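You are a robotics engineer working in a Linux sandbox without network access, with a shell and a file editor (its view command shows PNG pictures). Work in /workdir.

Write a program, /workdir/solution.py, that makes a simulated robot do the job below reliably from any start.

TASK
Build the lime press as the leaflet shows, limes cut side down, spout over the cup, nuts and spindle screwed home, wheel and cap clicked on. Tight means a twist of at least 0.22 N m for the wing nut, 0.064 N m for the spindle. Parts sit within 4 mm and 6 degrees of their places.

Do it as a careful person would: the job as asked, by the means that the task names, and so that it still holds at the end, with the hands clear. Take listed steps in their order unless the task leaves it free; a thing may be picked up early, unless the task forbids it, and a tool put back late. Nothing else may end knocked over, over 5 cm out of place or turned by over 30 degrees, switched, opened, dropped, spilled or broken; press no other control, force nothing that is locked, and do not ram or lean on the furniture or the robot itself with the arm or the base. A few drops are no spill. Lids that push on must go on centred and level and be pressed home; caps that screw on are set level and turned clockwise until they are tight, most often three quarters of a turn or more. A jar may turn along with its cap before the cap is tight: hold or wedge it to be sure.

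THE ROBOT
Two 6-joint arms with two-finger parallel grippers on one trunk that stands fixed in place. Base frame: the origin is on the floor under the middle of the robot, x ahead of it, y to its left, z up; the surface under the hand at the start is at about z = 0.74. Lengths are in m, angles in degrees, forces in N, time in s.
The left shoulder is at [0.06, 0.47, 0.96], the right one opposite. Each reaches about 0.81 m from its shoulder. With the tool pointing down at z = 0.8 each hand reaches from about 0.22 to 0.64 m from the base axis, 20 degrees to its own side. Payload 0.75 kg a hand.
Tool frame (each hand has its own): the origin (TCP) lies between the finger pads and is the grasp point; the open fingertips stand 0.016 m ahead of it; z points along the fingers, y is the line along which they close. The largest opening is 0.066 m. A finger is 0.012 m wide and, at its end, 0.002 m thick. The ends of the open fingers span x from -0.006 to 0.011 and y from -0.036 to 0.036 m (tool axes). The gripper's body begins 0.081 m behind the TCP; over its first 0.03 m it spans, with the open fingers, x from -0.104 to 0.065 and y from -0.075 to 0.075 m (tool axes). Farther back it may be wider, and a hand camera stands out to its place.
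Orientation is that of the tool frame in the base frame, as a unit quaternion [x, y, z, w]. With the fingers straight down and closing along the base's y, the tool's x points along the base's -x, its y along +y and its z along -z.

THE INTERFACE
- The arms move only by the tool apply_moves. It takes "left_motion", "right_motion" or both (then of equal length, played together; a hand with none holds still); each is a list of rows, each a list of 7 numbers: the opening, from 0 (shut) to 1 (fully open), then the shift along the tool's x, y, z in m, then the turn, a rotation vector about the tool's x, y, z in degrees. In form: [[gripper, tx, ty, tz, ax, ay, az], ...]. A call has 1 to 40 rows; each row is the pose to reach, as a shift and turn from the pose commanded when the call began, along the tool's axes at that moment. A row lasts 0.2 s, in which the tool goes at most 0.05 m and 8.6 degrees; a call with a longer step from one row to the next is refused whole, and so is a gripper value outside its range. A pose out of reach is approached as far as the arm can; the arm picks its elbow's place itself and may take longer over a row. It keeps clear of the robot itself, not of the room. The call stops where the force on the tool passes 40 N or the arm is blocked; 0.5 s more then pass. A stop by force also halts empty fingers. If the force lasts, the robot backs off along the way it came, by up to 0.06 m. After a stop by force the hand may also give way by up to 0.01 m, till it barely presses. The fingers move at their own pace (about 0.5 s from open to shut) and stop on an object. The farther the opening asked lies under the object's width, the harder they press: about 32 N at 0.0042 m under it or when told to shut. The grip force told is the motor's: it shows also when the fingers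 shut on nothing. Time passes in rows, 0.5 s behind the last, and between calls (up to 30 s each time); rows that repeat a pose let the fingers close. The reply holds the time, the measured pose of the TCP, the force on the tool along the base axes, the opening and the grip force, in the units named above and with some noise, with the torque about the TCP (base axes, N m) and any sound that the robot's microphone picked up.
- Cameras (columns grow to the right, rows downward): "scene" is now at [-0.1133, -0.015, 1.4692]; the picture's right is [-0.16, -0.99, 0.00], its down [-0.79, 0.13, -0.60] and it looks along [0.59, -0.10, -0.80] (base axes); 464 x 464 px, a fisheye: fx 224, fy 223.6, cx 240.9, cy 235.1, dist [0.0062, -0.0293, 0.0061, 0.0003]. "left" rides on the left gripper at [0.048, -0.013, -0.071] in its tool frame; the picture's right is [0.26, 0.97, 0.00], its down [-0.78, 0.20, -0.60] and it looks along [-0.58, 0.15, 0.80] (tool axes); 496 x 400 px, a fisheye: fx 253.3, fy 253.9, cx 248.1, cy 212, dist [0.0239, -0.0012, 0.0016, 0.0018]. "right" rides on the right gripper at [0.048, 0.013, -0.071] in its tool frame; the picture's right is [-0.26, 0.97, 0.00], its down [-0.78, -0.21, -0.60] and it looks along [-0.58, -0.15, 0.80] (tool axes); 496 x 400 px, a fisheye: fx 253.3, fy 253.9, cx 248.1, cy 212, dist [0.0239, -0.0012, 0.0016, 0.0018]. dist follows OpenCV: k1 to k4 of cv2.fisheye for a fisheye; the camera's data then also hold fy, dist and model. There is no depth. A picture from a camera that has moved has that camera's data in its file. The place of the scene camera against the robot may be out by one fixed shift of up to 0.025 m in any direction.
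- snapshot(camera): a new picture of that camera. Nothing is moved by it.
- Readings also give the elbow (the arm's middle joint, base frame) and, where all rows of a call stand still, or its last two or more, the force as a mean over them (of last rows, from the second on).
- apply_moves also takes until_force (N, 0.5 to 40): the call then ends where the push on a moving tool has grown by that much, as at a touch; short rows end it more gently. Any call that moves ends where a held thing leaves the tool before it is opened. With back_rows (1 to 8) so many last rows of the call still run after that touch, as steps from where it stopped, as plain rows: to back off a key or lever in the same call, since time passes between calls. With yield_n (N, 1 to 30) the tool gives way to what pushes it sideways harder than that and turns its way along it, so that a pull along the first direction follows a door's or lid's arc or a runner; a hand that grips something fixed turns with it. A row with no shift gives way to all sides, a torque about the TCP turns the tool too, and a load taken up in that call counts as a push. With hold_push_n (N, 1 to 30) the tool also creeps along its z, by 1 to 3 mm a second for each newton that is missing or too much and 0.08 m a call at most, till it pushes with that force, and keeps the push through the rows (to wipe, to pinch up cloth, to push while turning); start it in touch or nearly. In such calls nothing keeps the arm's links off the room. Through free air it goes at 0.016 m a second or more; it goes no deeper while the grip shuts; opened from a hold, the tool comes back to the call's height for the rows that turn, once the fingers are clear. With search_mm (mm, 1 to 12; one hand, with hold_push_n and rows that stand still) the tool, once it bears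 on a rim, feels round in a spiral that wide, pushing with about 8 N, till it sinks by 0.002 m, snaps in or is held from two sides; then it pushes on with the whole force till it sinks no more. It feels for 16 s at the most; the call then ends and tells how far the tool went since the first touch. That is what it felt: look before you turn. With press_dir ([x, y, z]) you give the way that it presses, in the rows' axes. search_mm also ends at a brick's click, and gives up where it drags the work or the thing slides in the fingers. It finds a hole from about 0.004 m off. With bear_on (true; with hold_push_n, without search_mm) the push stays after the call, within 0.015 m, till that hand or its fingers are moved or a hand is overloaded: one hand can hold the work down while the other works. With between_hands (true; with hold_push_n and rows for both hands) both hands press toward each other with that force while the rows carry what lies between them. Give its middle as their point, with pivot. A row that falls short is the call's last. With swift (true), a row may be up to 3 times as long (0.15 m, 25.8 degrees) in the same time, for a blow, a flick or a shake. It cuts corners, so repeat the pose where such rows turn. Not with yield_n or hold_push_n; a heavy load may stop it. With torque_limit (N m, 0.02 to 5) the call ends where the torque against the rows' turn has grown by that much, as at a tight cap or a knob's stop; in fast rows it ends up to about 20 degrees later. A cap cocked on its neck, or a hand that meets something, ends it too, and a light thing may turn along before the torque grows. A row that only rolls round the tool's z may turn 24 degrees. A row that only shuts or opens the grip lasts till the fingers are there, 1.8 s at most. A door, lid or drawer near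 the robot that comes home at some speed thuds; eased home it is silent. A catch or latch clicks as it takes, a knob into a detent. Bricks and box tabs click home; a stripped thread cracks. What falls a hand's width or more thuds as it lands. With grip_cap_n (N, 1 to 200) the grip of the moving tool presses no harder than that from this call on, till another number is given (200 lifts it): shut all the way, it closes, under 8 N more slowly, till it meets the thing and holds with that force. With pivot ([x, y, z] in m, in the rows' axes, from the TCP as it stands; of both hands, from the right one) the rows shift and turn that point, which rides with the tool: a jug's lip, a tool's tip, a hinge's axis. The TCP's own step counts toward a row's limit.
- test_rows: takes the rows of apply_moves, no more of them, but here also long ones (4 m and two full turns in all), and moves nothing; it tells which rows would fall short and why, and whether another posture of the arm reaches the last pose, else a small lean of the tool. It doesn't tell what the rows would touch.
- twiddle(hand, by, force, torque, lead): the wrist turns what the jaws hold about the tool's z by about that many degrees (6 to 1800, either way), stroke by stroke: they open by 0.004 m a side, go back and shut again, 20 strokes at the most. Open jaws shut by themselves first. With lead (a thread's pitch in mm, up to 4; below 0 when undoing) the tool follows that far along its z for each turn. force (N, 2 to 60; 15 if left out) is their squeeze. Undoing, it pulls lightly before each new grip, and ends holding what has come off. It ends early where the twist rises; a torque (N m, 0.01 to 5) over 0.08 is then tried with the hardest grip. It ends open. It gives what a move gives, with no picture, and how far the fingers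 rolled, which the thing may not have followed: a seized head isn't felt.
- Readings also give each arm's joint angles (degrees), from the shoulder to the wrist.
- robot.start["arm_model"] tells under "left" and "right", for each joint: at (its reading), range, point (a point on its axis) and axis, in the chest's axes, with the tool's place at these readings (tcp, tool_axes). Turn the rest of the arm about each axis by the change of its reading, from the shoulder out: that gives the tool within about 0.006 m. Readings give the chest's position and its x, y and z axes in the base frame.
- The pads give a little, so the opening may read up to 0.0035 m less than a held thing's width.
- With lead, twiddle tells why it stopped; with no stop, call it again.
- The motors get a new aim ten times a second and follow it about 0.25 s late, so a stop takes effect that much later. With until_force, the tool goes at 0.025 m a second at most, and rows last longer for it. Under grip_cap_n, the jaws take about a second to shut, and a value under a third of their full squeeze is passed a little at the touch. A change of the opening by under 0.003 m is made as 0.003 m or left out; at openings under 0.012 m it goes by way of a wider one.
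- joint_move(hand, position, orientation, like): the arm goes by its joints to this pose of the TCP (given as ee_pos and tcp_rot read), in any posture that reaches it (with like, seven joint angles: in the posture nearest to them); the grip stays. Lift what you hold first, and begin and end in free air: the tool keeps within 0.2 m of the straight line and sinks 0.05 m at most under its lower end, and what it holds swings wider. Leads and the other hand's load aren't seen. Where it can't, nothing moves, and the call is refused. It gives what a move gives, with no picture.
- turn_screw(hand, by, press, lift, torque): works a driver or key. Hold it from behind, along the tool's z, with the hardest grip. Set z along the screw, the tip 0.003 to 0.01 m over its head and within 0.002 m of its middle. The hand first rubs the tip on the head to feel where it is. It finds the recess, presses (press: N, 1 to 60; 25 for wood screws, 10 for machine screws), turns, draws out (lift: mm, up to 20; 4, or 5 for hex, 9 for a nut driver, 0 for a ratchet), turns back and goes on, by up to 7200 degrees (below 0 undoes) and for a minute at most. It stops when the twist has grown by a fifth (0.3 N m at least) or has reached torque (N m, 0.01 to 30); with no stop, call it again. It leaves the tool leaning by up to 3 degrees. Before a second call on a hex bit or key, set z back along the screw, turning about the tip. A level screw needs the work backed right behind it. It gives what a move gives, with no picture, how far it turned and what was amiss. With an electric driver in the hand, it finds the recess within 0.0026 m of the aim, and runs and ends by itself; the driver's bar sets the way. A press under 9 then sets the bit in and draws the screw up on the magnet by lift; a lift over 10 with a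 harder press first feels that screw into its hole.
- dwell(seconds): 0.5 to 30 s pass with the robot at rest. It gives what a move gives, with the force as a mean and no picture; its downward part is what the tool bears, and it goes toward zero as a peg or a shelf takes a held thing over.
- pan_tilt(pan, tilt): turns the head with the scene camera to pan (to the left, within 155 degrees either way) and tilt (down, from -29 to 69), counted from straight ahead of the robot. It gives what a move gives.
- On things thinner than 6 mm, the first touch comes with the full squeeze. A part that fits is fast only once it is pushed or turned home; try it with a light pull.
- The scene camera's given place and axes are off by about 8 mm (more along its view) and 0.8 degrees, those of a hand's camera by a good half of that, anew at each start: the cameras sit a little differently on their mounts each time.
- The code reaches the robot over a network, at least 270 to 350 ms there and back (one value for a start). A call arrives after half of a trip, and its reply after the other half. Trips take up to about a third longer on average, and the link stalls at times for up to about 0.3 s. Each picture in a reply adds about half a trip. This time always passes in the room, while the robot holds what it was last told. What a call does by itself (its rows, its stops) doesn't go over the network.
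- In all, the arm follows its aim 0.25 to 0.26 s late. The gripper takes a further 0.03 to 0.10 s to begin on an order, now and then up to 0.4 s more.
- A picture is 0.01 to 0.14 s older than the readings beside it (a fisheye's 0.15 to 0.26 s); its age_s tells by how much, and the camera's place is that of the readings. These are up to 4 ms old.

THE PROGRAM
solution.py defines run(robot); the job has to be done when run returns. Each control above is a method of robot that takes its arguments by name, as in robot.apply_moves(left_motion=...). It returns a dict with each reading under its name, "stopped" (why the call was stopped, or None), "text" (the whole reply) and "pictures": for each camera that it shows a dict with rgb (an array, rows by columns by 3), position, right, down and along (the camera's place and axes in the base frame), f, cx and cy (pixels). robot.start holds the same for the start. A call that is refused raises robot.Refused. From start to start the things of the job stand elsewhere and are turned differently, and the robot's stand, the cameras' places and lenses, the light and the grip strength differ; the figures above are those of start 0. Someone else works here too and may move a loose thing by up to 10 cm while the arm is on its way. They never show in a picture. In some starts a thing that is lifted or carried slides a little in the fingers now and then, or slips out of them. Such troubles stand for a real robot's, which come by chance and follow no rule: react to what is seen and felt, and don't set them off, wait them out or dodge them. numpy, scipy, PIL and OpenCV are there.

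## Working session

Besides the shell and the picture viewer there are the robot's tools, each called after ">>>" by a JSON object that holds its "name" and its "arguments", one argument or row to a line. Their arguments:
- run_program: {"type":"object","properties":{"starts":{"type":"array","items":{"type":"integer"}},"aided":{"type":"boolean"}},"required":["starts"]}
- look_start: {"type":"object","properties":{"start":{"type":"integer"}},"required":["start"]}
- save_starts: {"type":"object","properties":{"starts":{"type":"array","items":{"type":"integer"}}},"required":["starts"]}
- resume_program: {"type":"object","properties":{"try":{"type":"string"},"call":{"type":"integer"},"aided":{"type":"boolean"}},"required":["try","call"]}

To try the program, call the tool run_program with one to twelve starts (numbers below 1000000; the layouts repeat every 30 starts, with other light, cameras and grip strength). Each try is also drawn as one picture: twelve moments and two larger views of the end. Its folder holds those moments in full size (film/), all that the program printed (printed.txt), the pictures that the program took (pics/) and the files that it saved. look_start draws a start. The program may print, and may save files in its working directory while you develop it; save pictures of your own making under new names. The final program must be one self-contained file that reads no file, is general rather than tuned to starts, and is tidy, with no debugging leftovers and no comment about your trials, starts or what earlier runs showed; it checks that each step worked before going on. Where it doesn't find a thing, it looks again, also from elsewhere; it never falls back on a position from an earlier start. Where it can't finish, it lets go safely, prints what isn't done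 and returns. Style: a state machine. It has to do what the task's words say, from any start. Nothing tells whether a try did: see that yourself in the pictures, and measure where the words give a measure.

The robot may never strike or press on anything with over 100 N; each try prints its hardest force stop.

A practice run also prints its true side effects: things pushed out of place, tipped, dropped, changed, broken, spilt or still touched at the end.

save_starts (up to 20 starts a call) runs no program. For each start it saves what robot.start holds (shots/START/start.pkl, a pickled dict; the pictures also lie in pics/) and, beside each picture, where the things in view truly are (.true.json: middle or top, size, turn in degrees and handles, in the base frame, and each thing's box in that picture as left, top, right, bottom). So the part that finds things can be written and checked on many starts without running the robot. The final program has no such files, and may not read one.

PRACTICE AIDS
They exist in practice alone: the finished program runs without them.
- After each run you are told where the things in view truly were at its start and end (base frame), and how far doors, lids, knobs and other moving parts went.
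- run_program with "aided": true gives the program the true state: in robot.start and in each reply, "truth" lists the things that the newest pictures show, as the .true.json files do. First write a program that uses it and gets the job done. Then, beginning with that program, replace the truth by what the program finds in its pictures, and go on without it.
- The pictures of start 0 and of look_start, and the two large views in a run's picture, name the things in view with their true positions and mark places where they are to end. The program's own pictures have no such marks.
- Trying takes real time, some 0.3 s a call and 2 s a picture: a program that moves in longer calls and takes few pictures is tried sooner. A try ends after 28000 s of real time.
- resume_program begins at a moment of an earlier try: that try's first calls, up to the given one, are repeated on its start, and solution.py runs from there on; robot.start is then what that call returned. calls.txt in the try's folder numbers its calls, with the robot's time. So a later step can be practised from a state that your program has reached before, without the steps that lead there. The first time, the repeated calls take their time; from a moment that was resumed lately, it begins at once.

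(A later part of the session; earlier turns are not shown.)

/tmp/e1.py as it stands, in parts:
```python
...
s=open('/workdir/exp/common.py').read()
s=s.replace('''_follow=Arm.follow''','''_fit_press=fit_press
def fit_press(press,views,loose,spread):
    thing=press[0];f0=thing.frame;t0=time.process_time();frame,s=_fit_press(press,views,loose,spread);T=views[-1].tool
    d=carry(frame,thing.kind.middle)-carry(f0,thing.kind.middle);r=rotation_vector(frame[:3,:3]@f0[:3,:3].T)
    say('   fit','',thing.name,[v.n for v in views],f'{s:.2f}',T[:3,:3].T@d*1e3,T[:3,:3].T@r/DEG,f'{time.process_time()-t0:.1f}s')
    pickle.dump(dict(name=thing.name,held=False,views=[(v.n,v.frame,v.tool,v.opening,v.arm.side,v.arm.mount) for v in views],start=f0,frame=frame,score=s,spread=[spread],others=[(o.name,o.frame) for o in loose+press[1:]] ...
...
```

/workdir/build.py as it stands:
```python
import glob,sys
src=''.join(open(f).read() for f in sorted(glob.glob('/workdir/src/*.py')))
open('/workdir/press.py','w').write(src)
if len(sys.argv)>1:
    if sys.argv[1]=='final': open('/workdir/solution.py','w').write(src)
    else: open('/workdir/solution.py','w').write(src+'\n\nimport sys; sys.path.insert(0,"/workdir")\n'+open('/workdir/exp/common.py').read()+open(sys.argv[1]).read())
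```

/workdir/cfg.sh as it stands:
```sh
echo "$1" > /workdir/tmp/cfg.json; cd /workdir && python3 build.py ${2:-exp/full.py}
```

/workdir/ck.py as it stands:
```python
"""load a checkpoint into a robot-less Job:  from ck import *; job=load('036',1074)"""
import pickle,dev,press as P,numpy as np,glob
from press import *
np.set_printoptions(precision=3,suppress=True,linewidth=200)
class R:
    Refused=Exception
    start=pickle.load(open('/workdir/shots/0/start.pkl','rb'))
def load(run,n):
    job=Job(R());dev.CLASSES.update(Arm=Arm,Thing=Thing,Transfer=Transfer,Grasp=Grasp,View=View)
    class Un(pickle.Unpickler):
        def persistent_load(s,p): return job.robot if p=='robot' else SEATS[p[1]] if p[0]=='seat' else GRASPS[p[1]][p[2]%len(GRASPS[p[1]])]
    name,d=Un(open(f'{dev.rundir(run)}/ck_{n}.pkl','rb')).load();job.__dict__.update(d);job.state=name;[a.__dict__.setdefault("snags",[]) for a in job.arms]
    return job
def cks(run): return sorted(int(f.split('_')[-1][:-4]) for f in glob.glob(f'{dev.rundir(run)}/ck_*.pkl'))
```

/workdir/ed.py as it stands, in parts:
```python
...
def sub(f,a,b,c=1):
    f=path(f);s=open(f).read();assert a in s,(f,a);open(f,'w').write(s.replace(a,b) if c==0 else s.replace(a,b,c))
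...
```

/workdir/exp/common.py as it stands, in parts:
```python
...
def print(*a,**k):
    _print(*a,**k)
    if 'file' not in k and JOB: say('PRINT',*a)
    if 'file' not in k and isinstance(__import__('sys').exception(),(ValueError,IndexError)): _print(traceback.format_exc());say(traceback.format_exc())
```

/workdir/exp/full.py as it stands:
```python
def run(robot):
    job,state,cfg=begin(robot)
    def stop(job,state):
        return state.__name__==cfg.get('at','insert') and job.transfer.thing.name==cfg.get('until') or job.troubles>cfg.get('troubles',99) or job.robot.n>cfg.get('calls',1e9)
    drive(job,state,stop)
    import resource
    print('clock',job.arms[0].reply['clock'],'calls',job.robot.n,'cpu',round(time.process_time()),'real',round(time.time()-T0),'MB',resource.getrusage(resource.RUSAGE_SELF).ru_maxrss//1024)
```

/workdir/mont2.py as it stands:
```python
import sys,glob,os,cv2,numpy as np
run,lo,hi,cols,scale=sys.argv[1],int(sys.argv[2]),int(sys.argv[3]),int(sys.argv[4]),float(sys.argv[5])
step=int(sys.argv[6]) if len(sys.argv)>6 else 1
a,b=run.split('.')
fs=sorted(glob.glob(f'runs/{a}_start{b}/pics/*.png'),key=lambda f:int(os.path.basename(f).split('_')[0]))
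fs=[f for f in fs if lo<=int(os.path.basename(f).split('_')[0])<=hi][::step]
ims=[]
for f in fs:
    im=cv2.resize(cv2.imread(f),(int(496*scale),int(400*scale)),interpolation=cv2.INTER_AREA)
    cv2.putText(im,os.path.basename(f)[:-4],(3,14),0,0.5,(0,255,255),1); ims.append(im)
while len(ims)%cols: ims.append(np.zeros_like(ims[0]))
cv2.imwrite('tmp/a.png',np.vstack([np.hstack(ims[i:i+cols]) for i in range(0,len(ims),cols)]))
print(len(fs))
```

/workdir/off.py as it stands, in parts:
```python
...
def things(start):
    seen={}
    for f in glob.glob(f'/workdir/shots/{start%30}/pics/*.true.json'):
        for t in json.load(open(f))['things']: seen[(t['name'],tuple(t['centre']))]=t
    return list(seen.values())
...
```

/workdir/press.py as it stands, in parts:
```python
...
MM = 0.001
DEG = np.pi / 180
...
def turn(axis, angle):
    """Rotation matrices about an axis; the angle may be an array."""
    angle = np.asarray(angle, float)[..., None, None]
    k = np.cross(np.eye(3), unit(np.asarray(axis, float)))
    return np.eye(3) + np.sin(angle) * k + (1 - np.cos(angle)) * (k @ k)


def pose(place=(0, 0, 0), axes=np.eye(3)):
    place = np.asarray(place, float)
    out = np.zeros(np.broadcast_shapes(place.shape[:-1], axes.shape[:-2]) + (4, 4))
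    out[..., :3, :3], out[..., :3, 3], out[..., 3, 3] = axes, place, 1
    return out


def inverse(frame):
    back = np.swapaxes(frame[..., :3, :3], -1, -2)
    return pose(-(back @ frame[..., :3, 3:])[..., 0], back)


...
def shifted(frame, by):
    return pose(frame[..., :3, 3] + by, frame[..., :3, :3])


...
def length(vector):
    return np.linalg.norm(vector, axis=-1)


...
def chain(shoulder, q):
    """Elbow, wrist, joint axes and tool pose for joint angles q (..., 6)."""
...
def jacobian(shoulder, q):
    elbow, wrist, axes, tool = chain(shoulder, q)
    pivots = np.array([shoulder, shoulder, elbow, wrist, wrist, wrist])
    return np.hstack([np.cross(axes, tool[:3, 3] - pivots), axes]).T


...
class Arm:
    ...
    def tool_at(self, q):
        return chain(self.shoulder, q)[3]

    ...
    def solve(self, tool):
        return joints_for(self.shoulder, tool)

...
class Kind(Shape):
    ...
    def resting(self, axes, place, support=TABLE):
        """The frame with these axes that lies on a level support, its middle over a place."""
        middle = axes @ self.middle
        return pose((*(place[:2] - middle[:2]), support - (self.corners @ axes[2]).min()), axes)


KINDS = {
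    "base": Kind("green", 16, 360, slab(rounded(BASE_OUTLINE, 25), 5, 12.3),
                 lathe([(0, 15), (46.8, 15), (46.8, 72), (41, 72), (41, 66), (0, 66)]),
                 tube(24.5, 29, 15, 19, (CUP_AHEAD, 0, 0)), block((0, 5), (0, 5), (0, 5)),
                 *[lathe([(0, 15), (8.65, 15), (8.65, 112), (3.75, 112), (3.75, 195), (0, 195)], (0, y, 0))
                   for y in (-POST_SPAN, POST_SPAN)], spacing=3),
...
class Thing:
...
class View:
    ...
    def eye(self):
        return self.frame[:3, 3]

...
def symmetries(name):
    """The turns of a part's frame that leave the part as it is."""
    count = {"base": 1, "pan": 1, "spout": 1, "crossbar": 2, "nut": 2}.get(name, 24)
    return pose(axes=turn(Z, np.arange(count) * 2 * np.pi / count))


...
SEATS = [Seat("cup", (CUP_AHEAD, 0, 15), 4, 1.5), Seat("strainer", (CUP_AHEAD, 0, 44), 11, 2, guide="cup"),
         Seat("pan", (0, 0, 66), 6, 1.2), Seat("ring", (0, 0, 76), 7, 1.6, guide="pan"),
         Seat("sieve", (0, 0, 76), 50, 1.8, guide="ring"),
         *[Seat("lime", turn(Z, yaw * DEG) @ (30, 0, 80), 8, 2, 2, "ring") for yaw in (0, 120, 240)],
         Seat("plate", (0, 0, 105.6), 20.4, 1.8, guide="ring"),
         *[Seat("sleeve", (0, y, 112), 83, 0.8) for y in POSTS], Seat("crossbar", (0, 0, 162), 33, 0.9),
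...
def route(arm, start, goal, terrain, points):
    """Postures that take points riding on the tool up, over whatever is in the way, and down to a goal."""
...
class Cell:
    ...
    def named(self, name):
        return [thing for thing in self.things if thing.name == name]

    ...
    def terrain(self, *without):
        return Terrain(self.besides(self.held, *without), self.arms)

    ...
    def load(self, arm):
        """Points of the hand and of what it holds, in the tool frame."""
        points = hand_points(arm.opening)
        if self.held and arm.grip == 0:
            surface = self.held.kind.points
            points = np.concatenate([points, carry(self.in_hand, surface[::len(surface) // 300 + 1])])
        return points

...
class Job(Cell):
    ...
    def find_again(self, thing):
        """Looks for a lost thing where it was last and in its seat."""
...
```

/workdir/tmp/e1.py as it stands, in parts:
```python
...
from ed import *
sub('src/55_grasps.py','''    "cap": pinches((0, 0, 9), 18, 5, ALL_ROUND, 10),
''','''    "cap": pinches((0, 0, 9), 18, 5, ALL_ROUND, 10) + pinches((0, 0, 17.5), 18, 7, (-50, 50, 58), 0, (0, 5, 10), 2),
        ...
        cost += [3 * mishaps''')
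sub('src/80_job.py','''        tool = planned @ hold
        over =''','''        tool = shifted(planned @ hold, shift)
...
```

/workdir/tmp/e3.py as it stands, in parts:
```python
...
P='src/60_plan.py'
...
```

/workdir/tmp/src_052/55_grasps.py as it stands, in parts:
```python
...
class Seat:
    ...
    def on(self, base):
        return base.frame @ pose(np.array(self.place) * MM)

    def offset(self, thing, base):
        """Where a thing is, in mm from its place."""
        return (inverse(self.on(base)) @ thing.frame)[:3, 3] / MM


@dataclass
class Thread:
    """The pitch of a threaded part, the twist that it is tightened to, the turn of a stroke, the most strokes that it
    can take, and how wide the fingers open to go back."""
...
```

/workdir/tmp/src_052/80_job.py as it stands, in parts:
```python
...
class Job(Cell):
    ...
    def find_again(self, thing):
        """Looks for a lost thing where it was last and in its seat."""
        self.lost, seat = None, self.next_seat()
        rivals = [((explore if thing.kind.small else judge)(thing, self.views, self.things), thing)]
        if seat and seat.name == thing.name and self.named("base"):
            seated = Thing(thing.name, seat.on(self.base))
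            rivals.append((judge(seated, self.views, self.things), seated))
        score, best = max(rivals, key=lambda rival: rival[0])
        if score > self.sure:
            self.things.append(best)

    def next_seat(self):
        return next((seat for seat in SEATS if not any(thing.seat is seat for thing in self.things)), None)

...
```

View /workdir/tmp/b.png

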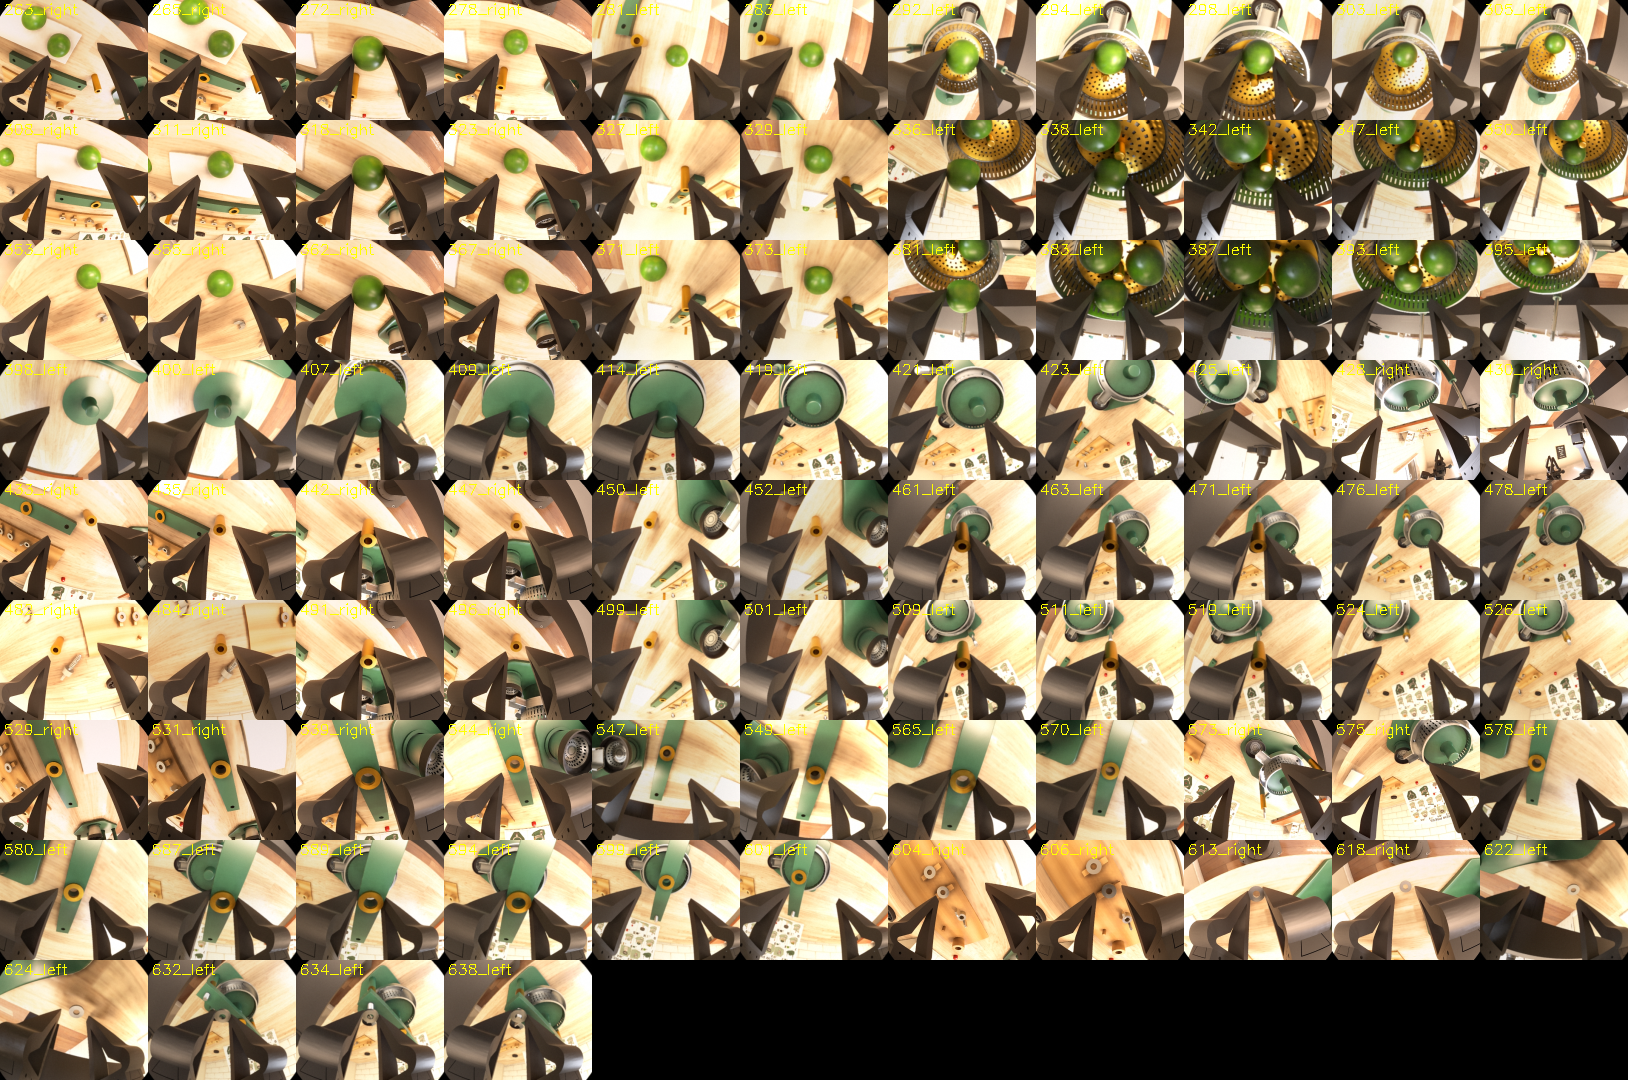

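```bash
cd /workdir && python3 mont2.py 052.115 539 578 4 0.8; for n in 544_right 547_left 549_left 565_left 570_left; do python3 -c "
import json;d=json.load(open('runs/052_start115/pics/$n.json'));print('$n',d['position'],d['right'],d['down'],d['along'])"; done; ls runs/052_start115/film; grep -l "force on the tool passed" runs/04*/printed.txt; grep -n "trunk\|175\|1050" src/*.py
```

```text
9
544_right [0.3027, -0.0505, 0.8672] [0.2631, 0.9648, 0.0062] [0.7508, -0.2088, 0.6266] [0.6059, -0.1602, -0.7793]
547_left [0.3528, -0.0547, 0.902] [0.3038, -0.9502, 0.0699] [-0.8566, -0.2403, 0.4567] [-0.4171, -0.1986, -0.8869]
549_left [0.3812, -0.0509, 0.8633] [0.3141, -0.9479, 0.0534] [-0.8527, -0.2569, 0.4548] [-0.4174, -0.1885, -0.889]
565_left [0.3874, 0.23, 0.8556] [-0.5472, 0.8347, 0.0625] [0.7623, 0.4661, 0.4492] [0.3458, 0.2934, -0.8913]
570_left [0.3882, 0.2276, 0.8735] [-0.5428, 0.8378, 0.0583] [0.7617, 0.4619, 0.4542] [0.3536, 0.291, -0.889]
00_0s.png
01_55s.png
02_139s.png
03_226s.png
04_359s.png
05_555s.png
06_776s.png
07_1072s.png
08_1325s.png
09_1632s.png
10_1904s.png
11_2322s.png
runs/043_start42/printed.txt
runs/043_start43/printed.txt
runs/043_start44/printed.txt
runs/044_start85/printed.txt
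src/60_plan.py:53:    """What stands on the table, what is planned to, and the robot's trunk, as height maps widened by margins."""
src/60_plan.py:59:        heights[:175] = np.maximum(heights[:175], 1050)
```

View /workdir/tmp/a.png

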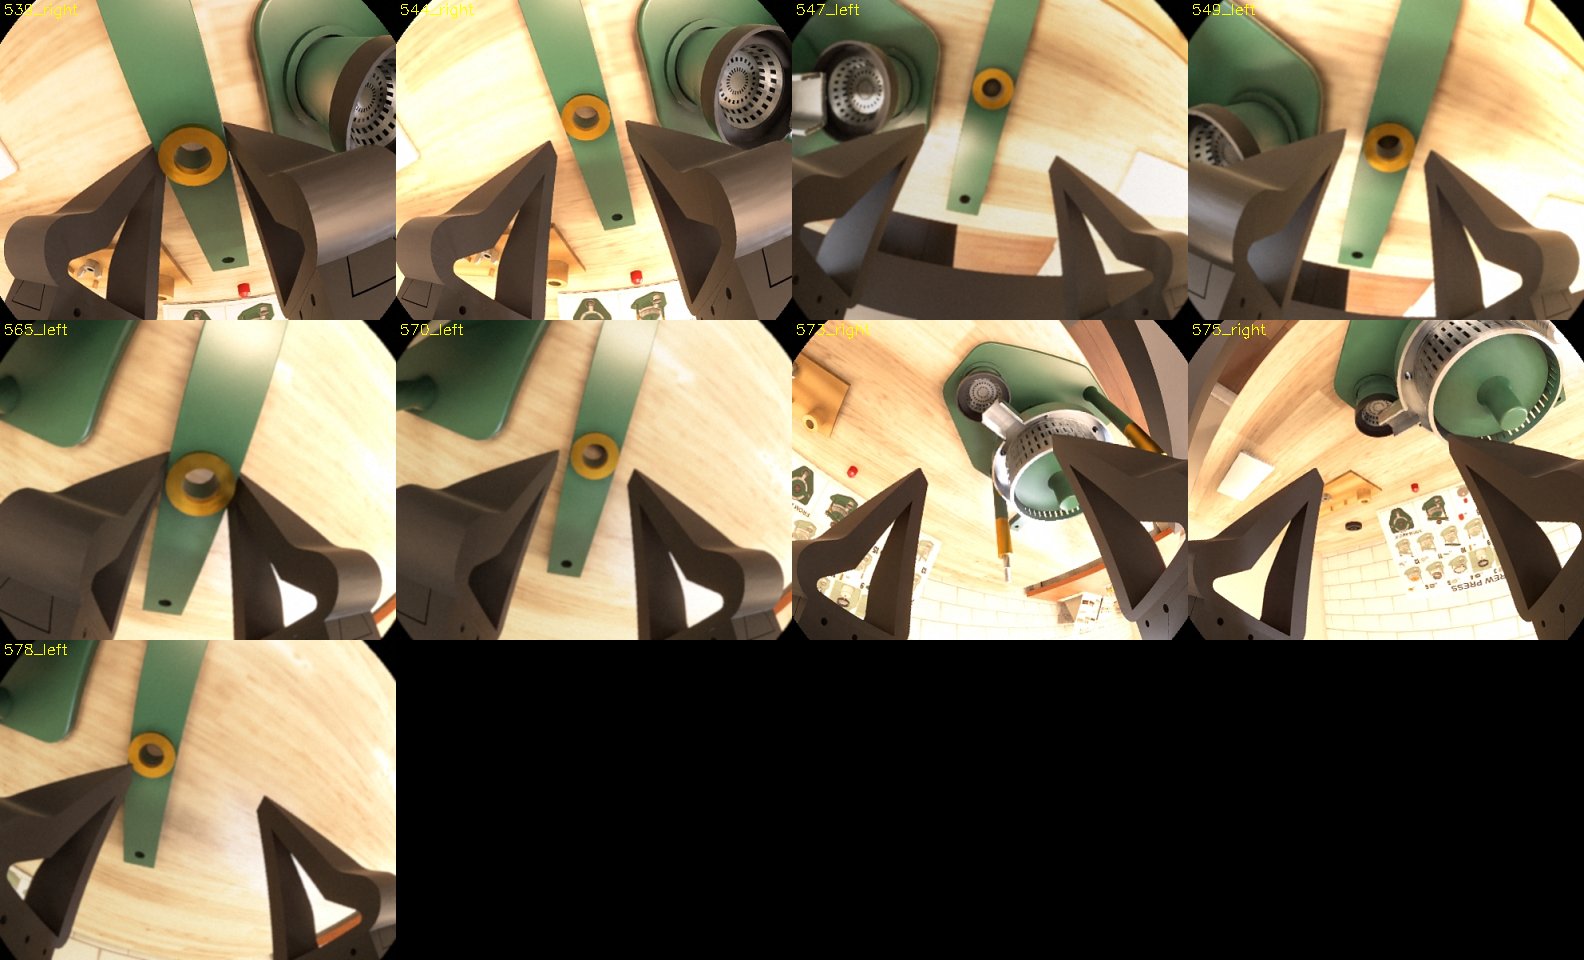

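View /workdir/runs/052_start115/film.png

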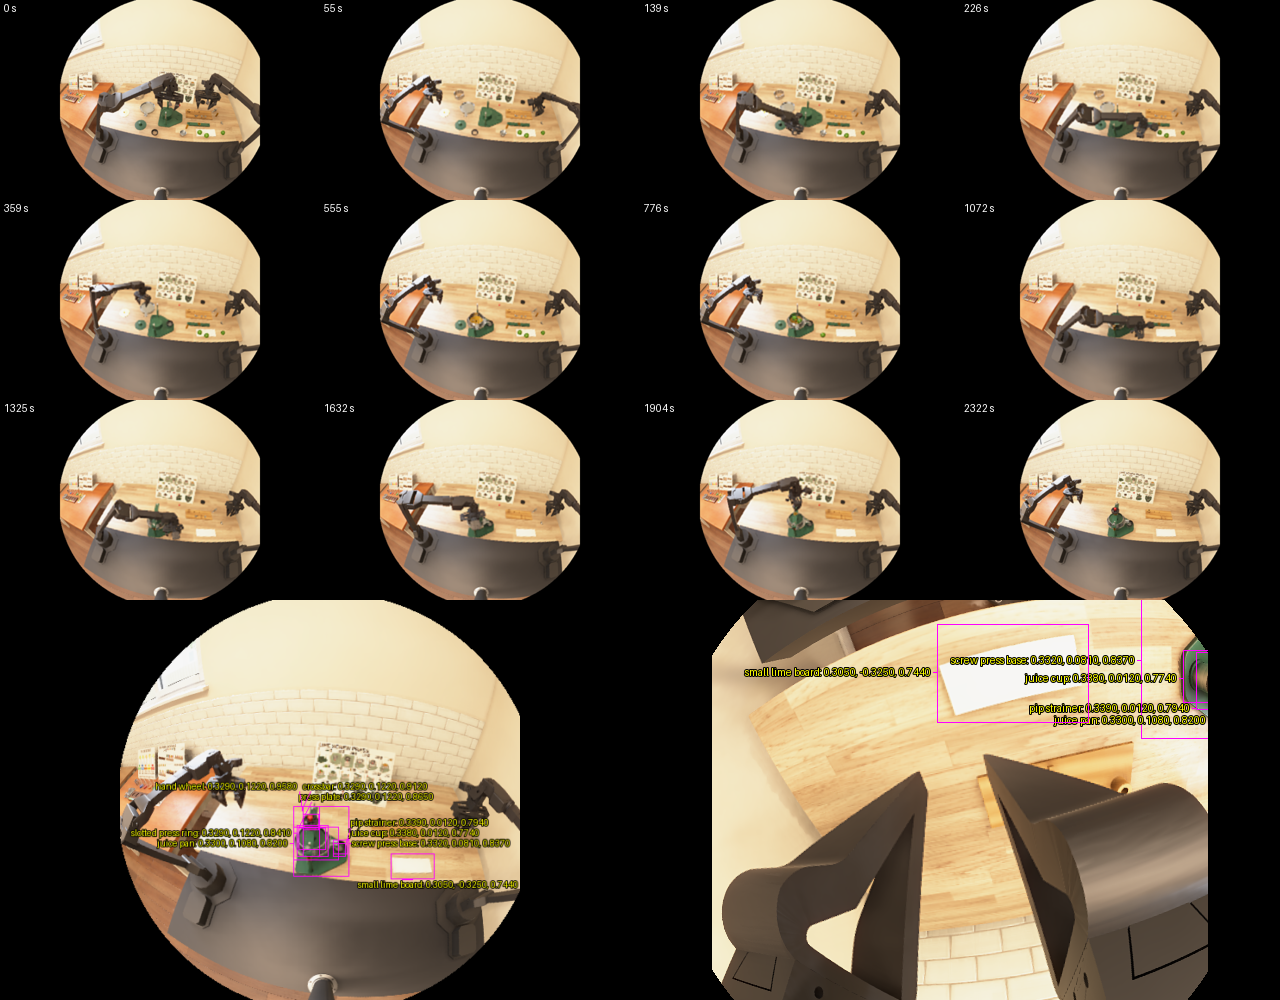

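```bash
cd /workdir && python3 - <<'E'
from ed import *
sub('src/80_job.py','''        """Looks for a lost thing where it was last and in its seat."""''','''        """Looks for a lost thing where it was last and, if that was over its seat, in there."""''')
sub('src/80_job.py','''        if seat and seat.name == thing.name and self.named("base"):
            seated = Thing(thing.name, seat.on(self.base))''','''        if over_seat:
            seated = Thing(thing.name, seat.on(self.base))''')
sub('src/80_job.py','''        self.lost, seat = None, self.next_seat()
''','''        self.lost, seat = None, self.next_seat()
        over_seat = seat and seat.name == thing.name and self.named("base") and seat.is_under(thing, self.base)
''')
sub('src/55_grasps.py','''        return (inverse(self.on(base)) @ thing.frame)[:3, 3] / MM
''','''        return (inverse(self.on(base)) @ thing.frame)[:3, 3] / MM

    def is_under(self, thing, base):
        offset = self.offset(thing, base)
        return length(offset[:2]) < 60 and offset[2] > -10
''')
E
python3 build.py; sed -n '/^class Arm/,$p' src/10_arm.py; grep -h -B6 "force on the tool passed" runs/043_start4[234]/trace.txt runs/044_start85/trace.txt | cut -c1-150 | grep -v PRINT | grep -B2 "stopped in row" | head -40
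```

```text
class Arm:
    """One arm. Poses are true ones: the motors' offsets and their friction are allowed for."""

    def __init__(self, robot, side):
        self.robot, self.side = robot, side
        self.sign = 1 if side == "left" else -1
        self.shoulder = np.array(robot.start["chest position"]) + [0.06, 0.47 * self.sign, 0]
        self.reading_signs = np.array([-self.sign, 1, 1, -self.sign, 1, -self.sign])
        self.offset, self.sag = np.zeros(6), np.zeros(6)
        self.take_reading(robot.start)
        picture = robot.start["pictures"][side]
        self.mount = inverse(self.tool) @ given_camera(picture)
        self.aim = self.motor.copy()
        self.wanted = self.motor.copy()
        self.heading = np.zeros(6)
        self.learnt_lag = np.zeros(6)
        self.grip, self.snapped, self.adrift, self.snags = 1.0, False, True, []

    def take_reading(self, reply):
        """Merges the joint, elbow and tool readings into the motors' angles."""
        self.reply = reply
        read = {name: np.array(reply[f"{self.side}_{name}"])
                for name in ("joint angles", "ee_pos", "tcp_rot", "elbow", "opening", "grip_force", "contact_force")}
        q = np.delete(read["joint angles"], 2) * DEG * self.reading_signs
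        elbow, _, axes, tool = chain(self.shoulder, q)
        spin = rotation_vector(Rotation.from_quat(read["tcp_rot"]).as_matrix() @ tool[:3, :3].T)
        elbow_slope = np.cross(axes, elbow - self.shoulder).T * [1, 1, 0, 0, 0, 0]
        slope = np.vstack([jacobian(self.shoulder, q), elbow_slope, np.eye(6)])
        miss = np.concatenate([read["ee_pos"] - tool[:3, 3], spin, read["elbow"] - elbow, np.zeros(6)])
        noise = np.repeat([0.1 * MM, 0.05 * DEG, 0.2 * MM, 0.04 * DEG, 0.04 * DEG], 3)
        self.motor = q + np.linalg.lstsq(slope / noise[:, None], miss / noise, rcond=None)[0]
        self.opening, self.squeeze = float(read["opening"]), float(read["grip_force"])
        self.force = read["contact_force"]

    def true_angles(self, motor):
        return motor + self.offset + self.sag * weight_torques(self.shoulder, motor)

    def motor_angles(self, q):
        return q - self.offset - self.sag * weight_torques(self.shoulder, q - self.offset)

    def tool_at(self, q):
        return chain(self.shoulder, q)[3]

    @property
    def q(self):
        return self.true_angles(self.motor)

    @property
    def tool(self):
        return self.tool_at(self.q)

    @property
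    def intended(self):
        return self.tool_at(self.true_angles(self.wanted))

    def solve(self, tool):
        return joints_for(self.shoulder, tool)

    def lag(self, motor, heading):
        """How far the joints stay from their aim after moving the given way."""
        return DROOP[0] + DROOP[1] * weight_torques(self.shoulder, motor) + self.learnt_lag - heading * STICKING

    def play(self, rows, **options):
        """One call of rows; returns why the robot stopped or fell short, or None."""
        self.take_reading(self.robot.apply_moves(**{f"{self.side}_motion": rows}, **options))
        self.listen(self.reply)
        stopped = self.reply["stopped"] or ("out of reach" if "out of reach" in self.reply["text"] else None)
        if stopped:
            self.lose_aim()
        return stopped

    def listen(self, reply):
        self.snapped = self.snapped or any(sound in str(reply.get("heard")) for sound in ("snap", "click"))

    def send(self, aims, **options):
        """Plays motor aims as rows."""
        tools = self.tool_at(np.array([self.aim, *aims]))
        steps = np.concatenate([tools[:1], *[between(a, b, 0.048, 8.4 * DEG) for a, b in zip(tools, tools[1:])]])
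        for first in range(0, len(steps) - 1, 40):
            if stopped := self.play(self.rows(steps[first], steps[first + 1:first + 41]), **options):
                return stopped
        self.aim = aims[-1]
        return None

    def rows(self, start, tools):
        steps = inverse(start) @ tools
        turns = rotation_vector(steps[:, :3, :3]) / DEG
        return np.column_stack([np.full(len(steps), self.grip), steps[:, :3, 3], turns]).tolist()

    def lose_aim(self):
        """After a stop the robot aims at about where it is."""
        self.wanted, self.heading, self.adrift = self.motor.copy(), np.zeros(6), True
        self.aim = self.motor - self.lag(self.motor, self.heading)

    def relax(self):
        """Takes the push off by aiming at where the arm is."""
        self.wanted, self.heading = self.motor.copy(), np.zeros(6)
        self.send([self.motor - self.lag(self.motor, self.heading)] * 2)

    def aims_for(self, path):
        """Motor aims that make the joints pass through the true angles of a path."""
        aims = []
        for motor in self.motor_angles(np.asarray(path)):
            self.heading = np.clip(self.heading + (motor - self.wanted) / (0.05 * DEG), -1, 1)
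            self.wanted = motor
            aims.append(motor - self.lag(motor, self.heading))
        return aims

    def follow(self, path, rest=1, free=True, **options):
        """Moves through true joint angles. A move in free air begins where the arm is, not where it was meant to
        be, and the lag at its end is learnt."""
        if free:
            self.wanted = self.motor.copy()
        aims = self.aims_for(path)
        stopped = self.send(aims + aims[-1:] * rest, **options)
        if free and rest and not stopped and self.force[2] < BEARING:
            miss = np.clip(self.motor - self.wanted, -0.6 * DEG, 0.6 * DEG)
            self.learnt_lag = np.clip(self.learnt_lag + 0.25 * miss, -0.8 * DEG, 0.8 * DEG)
            self.wanted = self.motor.copy()
        return stopped

    def line(self, start, goal, step=0.02, level_first=False):
        """True joint angles along the straight way between tool poses, or first across and then down."""
        stops = [start, shifted(goal, (start - goal)[2, 3] * Z), goal] if level_first else [start, goal]
        path = self.solve(np.concatenate([between(a, b, step) for a, b in zip(stops, stops[1:])]))
        if joint_margin(path).min() < -3 * DEG:
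            raise Failed(f"the {self.side} arm can't reach")
        return path

    def jump(self, q):
        """Goes by the joints to true angles; afterwards the aim is known exactly."""
        self.heading, self.adrift = np.zeros(6), False
        aim = self.motor_angles(q) - self.lag(q, self.heading)
        tool = self.tool_at(aim)
        like = np.insert(aim * self.reading_signs / DEG, 2, 0)
        self.take_reading(self.robot.joint_move(
            hand=self.side, position=tool[:3, 3].tolist(),
            orientation=Rotation.from_matrix(tool[:3, :3]).as_quat().tolist(), like=like.tolist()))
        self.aim, self.wanted = aim, self.motor.copy()

    def roll(self, angle, step, advance=0.0, **options):
        """Sets the fingers, advances along the hand's axis and turns about it."""
        angles = np.linspace(0, angle, int(abs(angle) / step) + 2)[0 if advance else 1:]
        rows = [[self.grip] + [0] * 6] + [[self.grip, 0, 0, advance, 0, 0, float(angle / DEG)] for angle in angles]
        self.aim, self.wanted = (self.solve(self.tool_at(q) @ pose(advance * Z)) + [0, 0, 0, 0, 0, angle]
                                 for q in (self.aim, self.wanted))
        return self.play(rows, **options)

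    def set_opening(self, width, rest=2, **options):
        self.grip = float(np.clip(width / FULL_OPENING, 0, 1))
        self.send([self.aim] * rest, **options)

    def shut(self, force=FULL_SQUEEZE):
        self.set_opening(0, grip_cap_n=force)

    def look(self):
        reply = self.robot.snapshot(camera=self.side)
        self.listen(reply)
        return View(reply["pictures"][self.side], self)
1073 2496s/2138    l 14  [312.9 161.7 947.3] err [ 3.2 -3.3  2.1] [0.1 0.  0.1] F [ 0.6 -0.7  3.2] op66.0  
1074 2496s/2139    fit  plate [1074] 0.53 [-1.4  2.3 -0.5] [-0.  0. -0.] 0.1s
1075 2499s/2141    l 5  [326.9 137.8 912.3] err [ -0.1  -1.8 -23.7] [ 1.4 -0.2  0.1] F [-0.5 -0.3  2.2] op37.3 stopped in row 7 (left hand): the force
--
965 2166s/1974 STATE choose
965 2166s/1974 STATE centre
966 2168s/1979    l 18  [447.9 191.5 948.6] err [ 33.5 -13.5  28.7] [ 4.3  3.6 74.5] F [  2.8  -0.4 -22.8] op65.9 stopped in row 4 (left hand): the fo
--
967 2170s/1982 STATE choose
967 2170s/1982 STATE centre
969 2173s/1988    l 17  [447.9 191.5 948.6] err [ 51.9 -16.2  22.4] [10.8 10.1 74.9] F [  4.   -2.4 -21.6] op65.9 stopped in row 4 (left hand): the fo
--
970 2174s/1991 STATE choose
970 2174s/1991 STATE centre
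972 2177s/1997    l 18  [447.9 191.5 948.6] err [ 64.6 -19.1  20.6] [16.2 15.3 75.3] F [  0.    1.4 -23.8] op65.9 stopped in row 3 (left hand): the fo
--
973 2179s/1999 STATE choose
973 2179s/2004 STATE pick right spindle stage w9 lean70
975 2185s/2016    l 24  [ 300.  400. 1030.] err [ -77.1 -175.4   93.5] [ 16.4  34.2 113.8] F [  2.3  -0.4 -25.7] op65.9 stopped in row 3 (left hand): 
--
976 2187s/2019 STATE choose
976 2187s/2023 STATE pick right spindle stage w9 lean90
978 2193s/2033    l 24  [ 300.  400. 1030.] err [ -73.6 -174.3   90.8] [ 19.3  39.5 114.2] F [  2.5   0.4 -24. ] op65.9 stopped in row 3 (left hand): 
--
979 2194s/2036 STATE choose
979 2194s/2039 STATE pick right spindle stage w28 lean70
981 2200s/2050    l 24  [ 300.  400. 1030.] err [ -72.3 -174.3   86.5] [ 21.5  43.3 114.7] F [ -2.3   0.8 -28.5] op65.9 stopped in row 3 (left hand): 
--
982 2201s/2054 STATE choose
982 2201s/2057 STATE pick right spindle stage w9 lean70
984 2207s/2068    l 24  [ 300.  400. 1030.] err [ -79.2 -180.3   90.2] [ 22.2  44.  115.4] F [ -0.2   0.2 -25. ] op65.9 stopped in row 3 (left hand): 
--
985 2209s/2072 STATE choose
985 2209s/2075 STATE pick right spindle stage w9 lean55
987 2215s/2086    l 24  [ 300.  400. 1030.] err [ -95.3 -185.4   88.5] [ 20.8  40.5 115.6] F [  7.1  -2.7 -18. ] op65.9 stopped in row 3 (left hand): 
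987 2215s/2086 STATE recover right spindle stage w9 lean55
988 2216s/2089    l 4  [401.5 209.7 965.7] err [-1.5 11.  30.3] [4.2 0.3 0.7] F [  4.5  -2.5 -16.9] op65.9 stopped in row 3 (left hand): the force on 
988 2216s/2089 STATE recover right spindle stage w9 lean55
989 2218s/2093    l 4  [400.9 207.8 957.7] err [-0.  11.9 26.3] [3.6 0.4 0.1] F [  4.5  -1.3 -20.4] op65.9 stopped in row 4 (left hand): the force on 
989 2218s/2093 STATE recover right spindle stage w9 lean55
```

```bash
cd /workdir && cat > tmp/r115.py <<'E'
from ck import *
import json
job=load('048.90',cks('048.90')[-1])
arms=job.arms;arm=arms[0]
b=job.base; z=b.frame[2,3]
b.frame=pose((0.329,0.122,z),turn(Z,-86*DEG))
built=[Thing(s.name,s.on(b),seat=s) for s in SEATS[:11]]
job.things=[b,*built]
d=json.load(open('runs/052_start115/pics/549_left.json'))
cam=pose(d['position'],np.array([d['right'],d['down'],d['along']]).T)
tool=cam@inverse(arm.mount);print(tool)
tool[2,3]=0.757+0.025
q=arm.solve(tool);print(q/DEG,length(chain(arm.shoulder,q)[1]-arm.shoulder))
bar=Thing('crossbar',KINDS['crossbar'].resting(turn(Z,np.pi/2),tool[:2,3]));bar.frame[2,3]+=0.025
job.held=bar;job.in_hand=inverse(tool)@bar.frame;arm.grip=0;arm.opening=0.028
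seat=SEATS[11]
for t in symmetries('crossbar'):
    g=seat.on(b)@t@pose((43+18)*MM*Z)@inverse(job.in_hand)
    qg=arm.solve(g)
    if np.isnan(qg).any(): continue
    path=route(arm,q,qg,job.terrain(),job.load(arm))
    print('goal',qg/DEG)
    for p in path[:12]:
        J=jacobian(arm.shoulder,p);s=np.linalg.svd(np.linalg.inv(J.T)[:3],compute_uv=False)
        print(np.round(p/DEG),arm.tool_at(p)[:3,3],'reach',round(length(chain(arm.shoulder,p)[1]-arm.shoulder),3),'N per Nm',round(s[0],1))
E
PYTHONPATH=.:$PYTHONPATH python3 tmp/r115.py
```

```text
[[ 0.982  0.068  0.178  0.35 ]
 [ 0.068 -0.998  0.001 -0.064]
 [ 0.177  0.011 -0.984  0.793]
 [ 0.     0.     0.     1.   ]]
[-64.557  64.951  35.544   9.582  75.332 109.42 ] 0.5922642383394905
goal [-48.592  21.079  77.171  -8.165  87.974 -55.787]
[-65.  63.  36.   9.  78. 110.] [ 0.349 -0.063  0.807] reach 0.592 N per Nm 19.2
[-65.  60.  36.   9.  80. 110.] [ 0.348 -0.061  0.831] reach 0.592 N per Nm 19.2
[-65.  58.  36.   9.  82. 111.] [ 0.347 -0.058  0.856] reach 0.592 N per Nm 19.2
[-65.  55.  36.   9.  85. 111.] [ 0.345 -0.054  0.881] reach 0.592 N per Nm 19.2
[-65.  53.  36.   9.  87. 111.] [ 0.342 -0.049  0.905] reach 0.592 N per Nm 19.2
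[-65.  50.  36.   9.  90. 112.] [ 0.34  -0.043  0.93 ] reach 0.592 N per Nm 19.2
[-65.  48.  36.   9.  92. 112.] [ 0.336 -0.036  0.954] reach 0.592 N per Nm 19.2
[-65.  45.  36.   9.  95. 113.] [ 0.332 -0.028  0.979] reach 0.592 N per Nm 19.2
[-65.  45.  36.   9.  95. 113.] [ 0.332 -0.028  0.979] reach 0.592 N per Nm 19.2
[-64.  44.  37.   9.  94. 106.] [ 0.334 -0.023  0.979] reach 0.59 N per Nm 18.1
[-63.  44.  39.   8.  94. 100.] [ 0.336 -0.018  0.979] reach 0.589 N per Nm 17.1
[-63.  43.  40.   7.  94.  94.] [ 0.337 -0.013  0.98 ] reach 0.587 N per Nm 16.2
goal [-56.322  13.514  88.475   9.321  73.176 113.422]
[-65.  63.  36.   9.  78. 110.] [ 0.349 -0.063  0.807] reach 0.592 N per Nm 19.2
[-65.  60.  36.   9.  80. 110.] [ 0.348 -0.061  0.831] reach 0.592 N per Nm 19.2
[-65.  58.  36.   9.  82. 111.] [ 0.347 -0.058  0.856] reach 0.592 N per Nm 19.2
[-65.  55.  36.   9.  85. 111.] [ 0.345 -0.054  0.881] reach 0.592 N per Nm 19.2
[-65.  53.  36.   9.  87. 111.] [ 0.342 -0.049  0.905] reach 0.592 N per Nm 19.2
[-65.  50.  36.   9.  90. 112.] [ 0.34  -0.043  0.93 ] reach 0.592 N per Nm 19.2
[-65.  48.  36.   9.  92. 112.] [ 0.336 -0.036  0.954] reach 0.592 N per Nm 19.2
[-65.  45.  36.   9.  95. 113.] [ 0.332 -0.028  0.979] reach 0.592 N per Nm 19.2
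[-65.  45.  36.   9.  95. 113.] [ 0.332 -0.028  0.979] reach 0.592 N per Nm 19.2
[-63.  40.  44.   9.  91. 113.] [ 0.338 -0.009  0.984] reach 0.581 N per Nm 14.2
[-62.  35.  53.   9.  87. 113.] [0.341 0.013 0.987] reach 0.566 N per Nm 11.3
[-60.  29.  62.   9.  84. 113.] [0.342 0.037 0.988] reach 0.547 N per Nm 9.4
```

```bash
cd /workdir && bash cfg.sh '{"until":"pan","at":"pick"}'
```

```text
(no output)
```

>>> {"name": "run_program", "arguments": {
  "starts": [118]
}}

```text
start 118: the program ran to its end; ended at 286 s after 79 calls; force stops 0; side effects: none; picture: runs/053_start118/film.png
truly, at the start (base frame, m): screw press base middle [0.411, 0.005, 0.837], turned -94.0 degrees; juice cup middle [0.352, -0.175, 0.76], turned 161.0 degrees; pip strainer middle [0.239, -0.014, 0.751], turned -170.0 degrees; juice pan middle [0.491, 0.241, 0.754], turned 1.0 degrees; slotted press ring middle [0.553, 0.434, 0.765], turned 65.0 degrees; brass sieve middle [0.382, 0.435, 0.752], turned 2.0 degrees; lime half middle [0.302, -0.519, 0.753], turned -149.0 degrees; lime half middle [0.297, -0.378, 0.761], turned -100.0 degrees; lime half middle [0.354, -0.448, 0.757], turned -98.0 degrees; press plate middle [0.288, 0.21, 0.759], turned 164.0 degrees; crossbar middle [0.428, -0.278, 0.75], turned -84.0 degrees; brass sleeve middle [0.24, -0.255, 0.765], turned 161.0 degrees; washer middle [0.497, -0.32, 0.757], turned -90.0 degrees; brass sleeve middle [0.258, -0.168, 0.765], turned 73.0 degrees; washer middle [0.497, -0.36, 0.757], turned -90.0 degrees; wing nut middle [0.747, -0.346, 0.748], turned 125.0 degrees
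truly, at the end (base frame, m): screw press base middle [0.411, 0.005, 0.837], turned -94.0 degrees; juice cup middle [0.352, -0.175, 0.76], turned 161.0 degrees; pip strainer middle [0.239, -0.014, 0.751], turned -170.0 degrees; juice pan middle [0.491, 0.241, 0.754], turned 1.0 degrees; slotted press ring middle [0.553, 0.434, 0.765], turned 65.0 degrees; brass sieve middle [0.382, 0.435, 0.752], turned 2.0 degrees; lime half middle [0.302, -0.519, 0.753], turned -149.0 degrees; lime half middle [0.297, -0.378, 0.761], turned -100.0 degrees; lime half middle [0.354, -0.448, 0.757], turned -98.0 degrees; press plate middle [0.288, 0.21, 0.759], turned 164.0 degrees; crossbar middle [0.428, -0.278, 0.75], turned -84.0 degrees; brass sleeve middle [0.24, -0.255, 0.765], turned 161.0 degrees; washer middle [0.497, -0.32, 0.757], turned -90.0 degrees; brass sleeve middle [0.258, -0.168, 0.765], turned 73.0 degrees; washer middle [0.497, -0.36, 0.757], turned -90.0 degrees; wing nut middle [0.583, -0.509, 0.748], turned -35.0 degrees
clock 284.8 calls 79 cpu 95 real 164 MB 327
```

```bash
cd /workdir && ls runs/053_start118/ck_* | tail -3; bash cfg.sh '{"until":"pan","at":"insert","resume":["053.118",79]}'
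```

```text
runs/053_start118/ck_69.pkl
runs/053_start118/ck_74.pkl
runs/053_start118/ck_79.pkl
```

>>> {"name": "resume_program", "arguments": {
  "try": "053_start118",
  "call": 79
}}

```text
start 118: the program ran to its end; ended at 618 s after 131 calls; force stops 0; side effects: sp pan is still touched; picture: runs/054_start118/film.png
truly, at the start (base frame, m): screw press base middle [0.411, 0.005, 0.837], turned -94.0 degrees; juice cup middle [0.352, -0.175, 0.76], turned 161.0 degrees; pip strainer middle [0.239, -0.014, 0.751], turned -170.0 degrees; juice pan middle [0.491, 0.241, 0.754], turned 1.0 degrees; slotted press ring middle [0.553, 0.434, 0.765], turned 65.0 degrees; brass sieve middle [0.382, 0.435, 0.752], turned 2.0 degrees; lime half middle [0.302, -0.519, 0.753], turned -149.0 degrees; lime half middle [0.297, -0.378, 0.761], turned -100.0 degrees; lime half middle [0.354, -0.448, 0.757], turned -98.0 degrees; press plate middle [0.288, 0.21, 0.759], turned 164.0 degrees; crossbar middle [0.428, -0.278, 0.75], turned -84.0 degrees; brass sleeve middle [0.24, -0.255, 0.765], turned 161.0 degrees; washer middle [0.497, -0.32, 0.757], turned -90.0 degrees; brass sleeve middle [0.258, -0.168, 0.765], turned 73.0 degrees; washer middle [0.497, -0.36, 0.757], turned -90.0 degrees; wing nut middle [0.747, -0.346, 0.748], turned 125.0 degrees
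truly, at the end (base frame, m): screw press base middle [0.371, 0.212, 0.837], turned -113.0 degrees; juice cup middle [0.307, 0.239, 0.774], turned 167.0 degrees; pip strainer middle [0.307, 0.238, 0.794], turned -28.0 degrees; juice pan middle [0.616, 0.292, 0.77], turned -29.0 degrees; slotted press ring middle [0.553, 0.434, 0.765], turned 65.0 degrees; brass sieve middle [0.382, 0.435, 0.752], turned 2.0 degrees; lime half middle [0.302, -0.519, 0.753], turned -149.0 degrees; lime half middle [0.297, -0.378, 0.761], turned -100.0 degrees; lime half middle [0.354, -0.448, 0.757], turned -98.0 degrees; press plate middle [0.284, 0.519, 0.759], turned -136.0 degrees; crossbar middle [0.428, -0.278, 0.75], turned -84.0 degrees; brass sleeve middle [0.24, -0.255, 0.765], turned 161.0 degrees; washer middle [0.497, -0.32, 0.757], turned -90.0 degrees; brass sleeve middle [0.258, -0.168, 0.765], turned 73.0 degrees; washer middle [0.497, -0.36, 0.757], turned -90.0 degrees; wing nut middle [0.583, -0.509, 0.748], turned -35.0 degrees
clock 618.0 calls 210 cpu 37 real 195 MB 182
```

```bash
cd /workdir && cat > tmp/t118.py <<'E'
from ck import *
import press as P
job=load('054.118',cks('054.118')[-1]); job.held=None
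s=job.named('strainer')[0]; seat=s.seat; job.things.remove(s); s.seat=None
calls=[]
P.judge=lambda t,v,o,spread=None:(calls.append('seat'),0.5)[1]
P.explore=lambda t,v,o:0.05
for label,frame in (('on the table',KINDS['strainer'].resting(np.eye(3),np.array([0.239,-0.014]))),
                    ('on the table beside the cup',KINDS['strainer'].resting(np.eye(3),seat.on(job.base)[:2,3]+[-0.055,0])),
                    ('slipped over the cup',shifted(seat.on(job.base),np.array([0.01,0,0.03])))):
    n=len(job.things);calls.clear();job.views=[None];job.find_again(Thing('strainer',frame))
    print(label,'-> seat tried:',bool(calls),'accepted:',len(job.things)>n);del job.things[n:]
E
PYTHONPATH=.:$PYTHONPATH python3 tmp/t118.py; awk 'length>120' src/*; python3 build.py final && cmp solution.py press.py; mkdir -p tmp/src_055 && cp src/* tmp/src_055/ && cp solution.py tmp/solution_055.py; diff tmp/solution_052.py solution.py
```

```text
on the table -> seat tried: False accepted: False
on the table beside the cup -> seat tried: False accepted: False
slipped over the cup -> seat tried: True accepted: True
1359a1360,1363
>     def is_under(self, thing, base):
>         offset = self.offset(thing, base)
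>         return length(offset[:2]) < 60 and offset[2] > -10
> 
2186c2190
<         """Looks for a lost thing where it was last and in its seat."""
---
>         """Looks for a lost thing where it was last and, if that was over its seat, in there."""
2187a2192
>         over_seat = seat and seat.name == thing.name and self.named("base") and seat.is_under(thing, self.base)
2189c2194
<         if seat and seat.name == thing.name and self.named("base"):
---
>         if over_seat:
```

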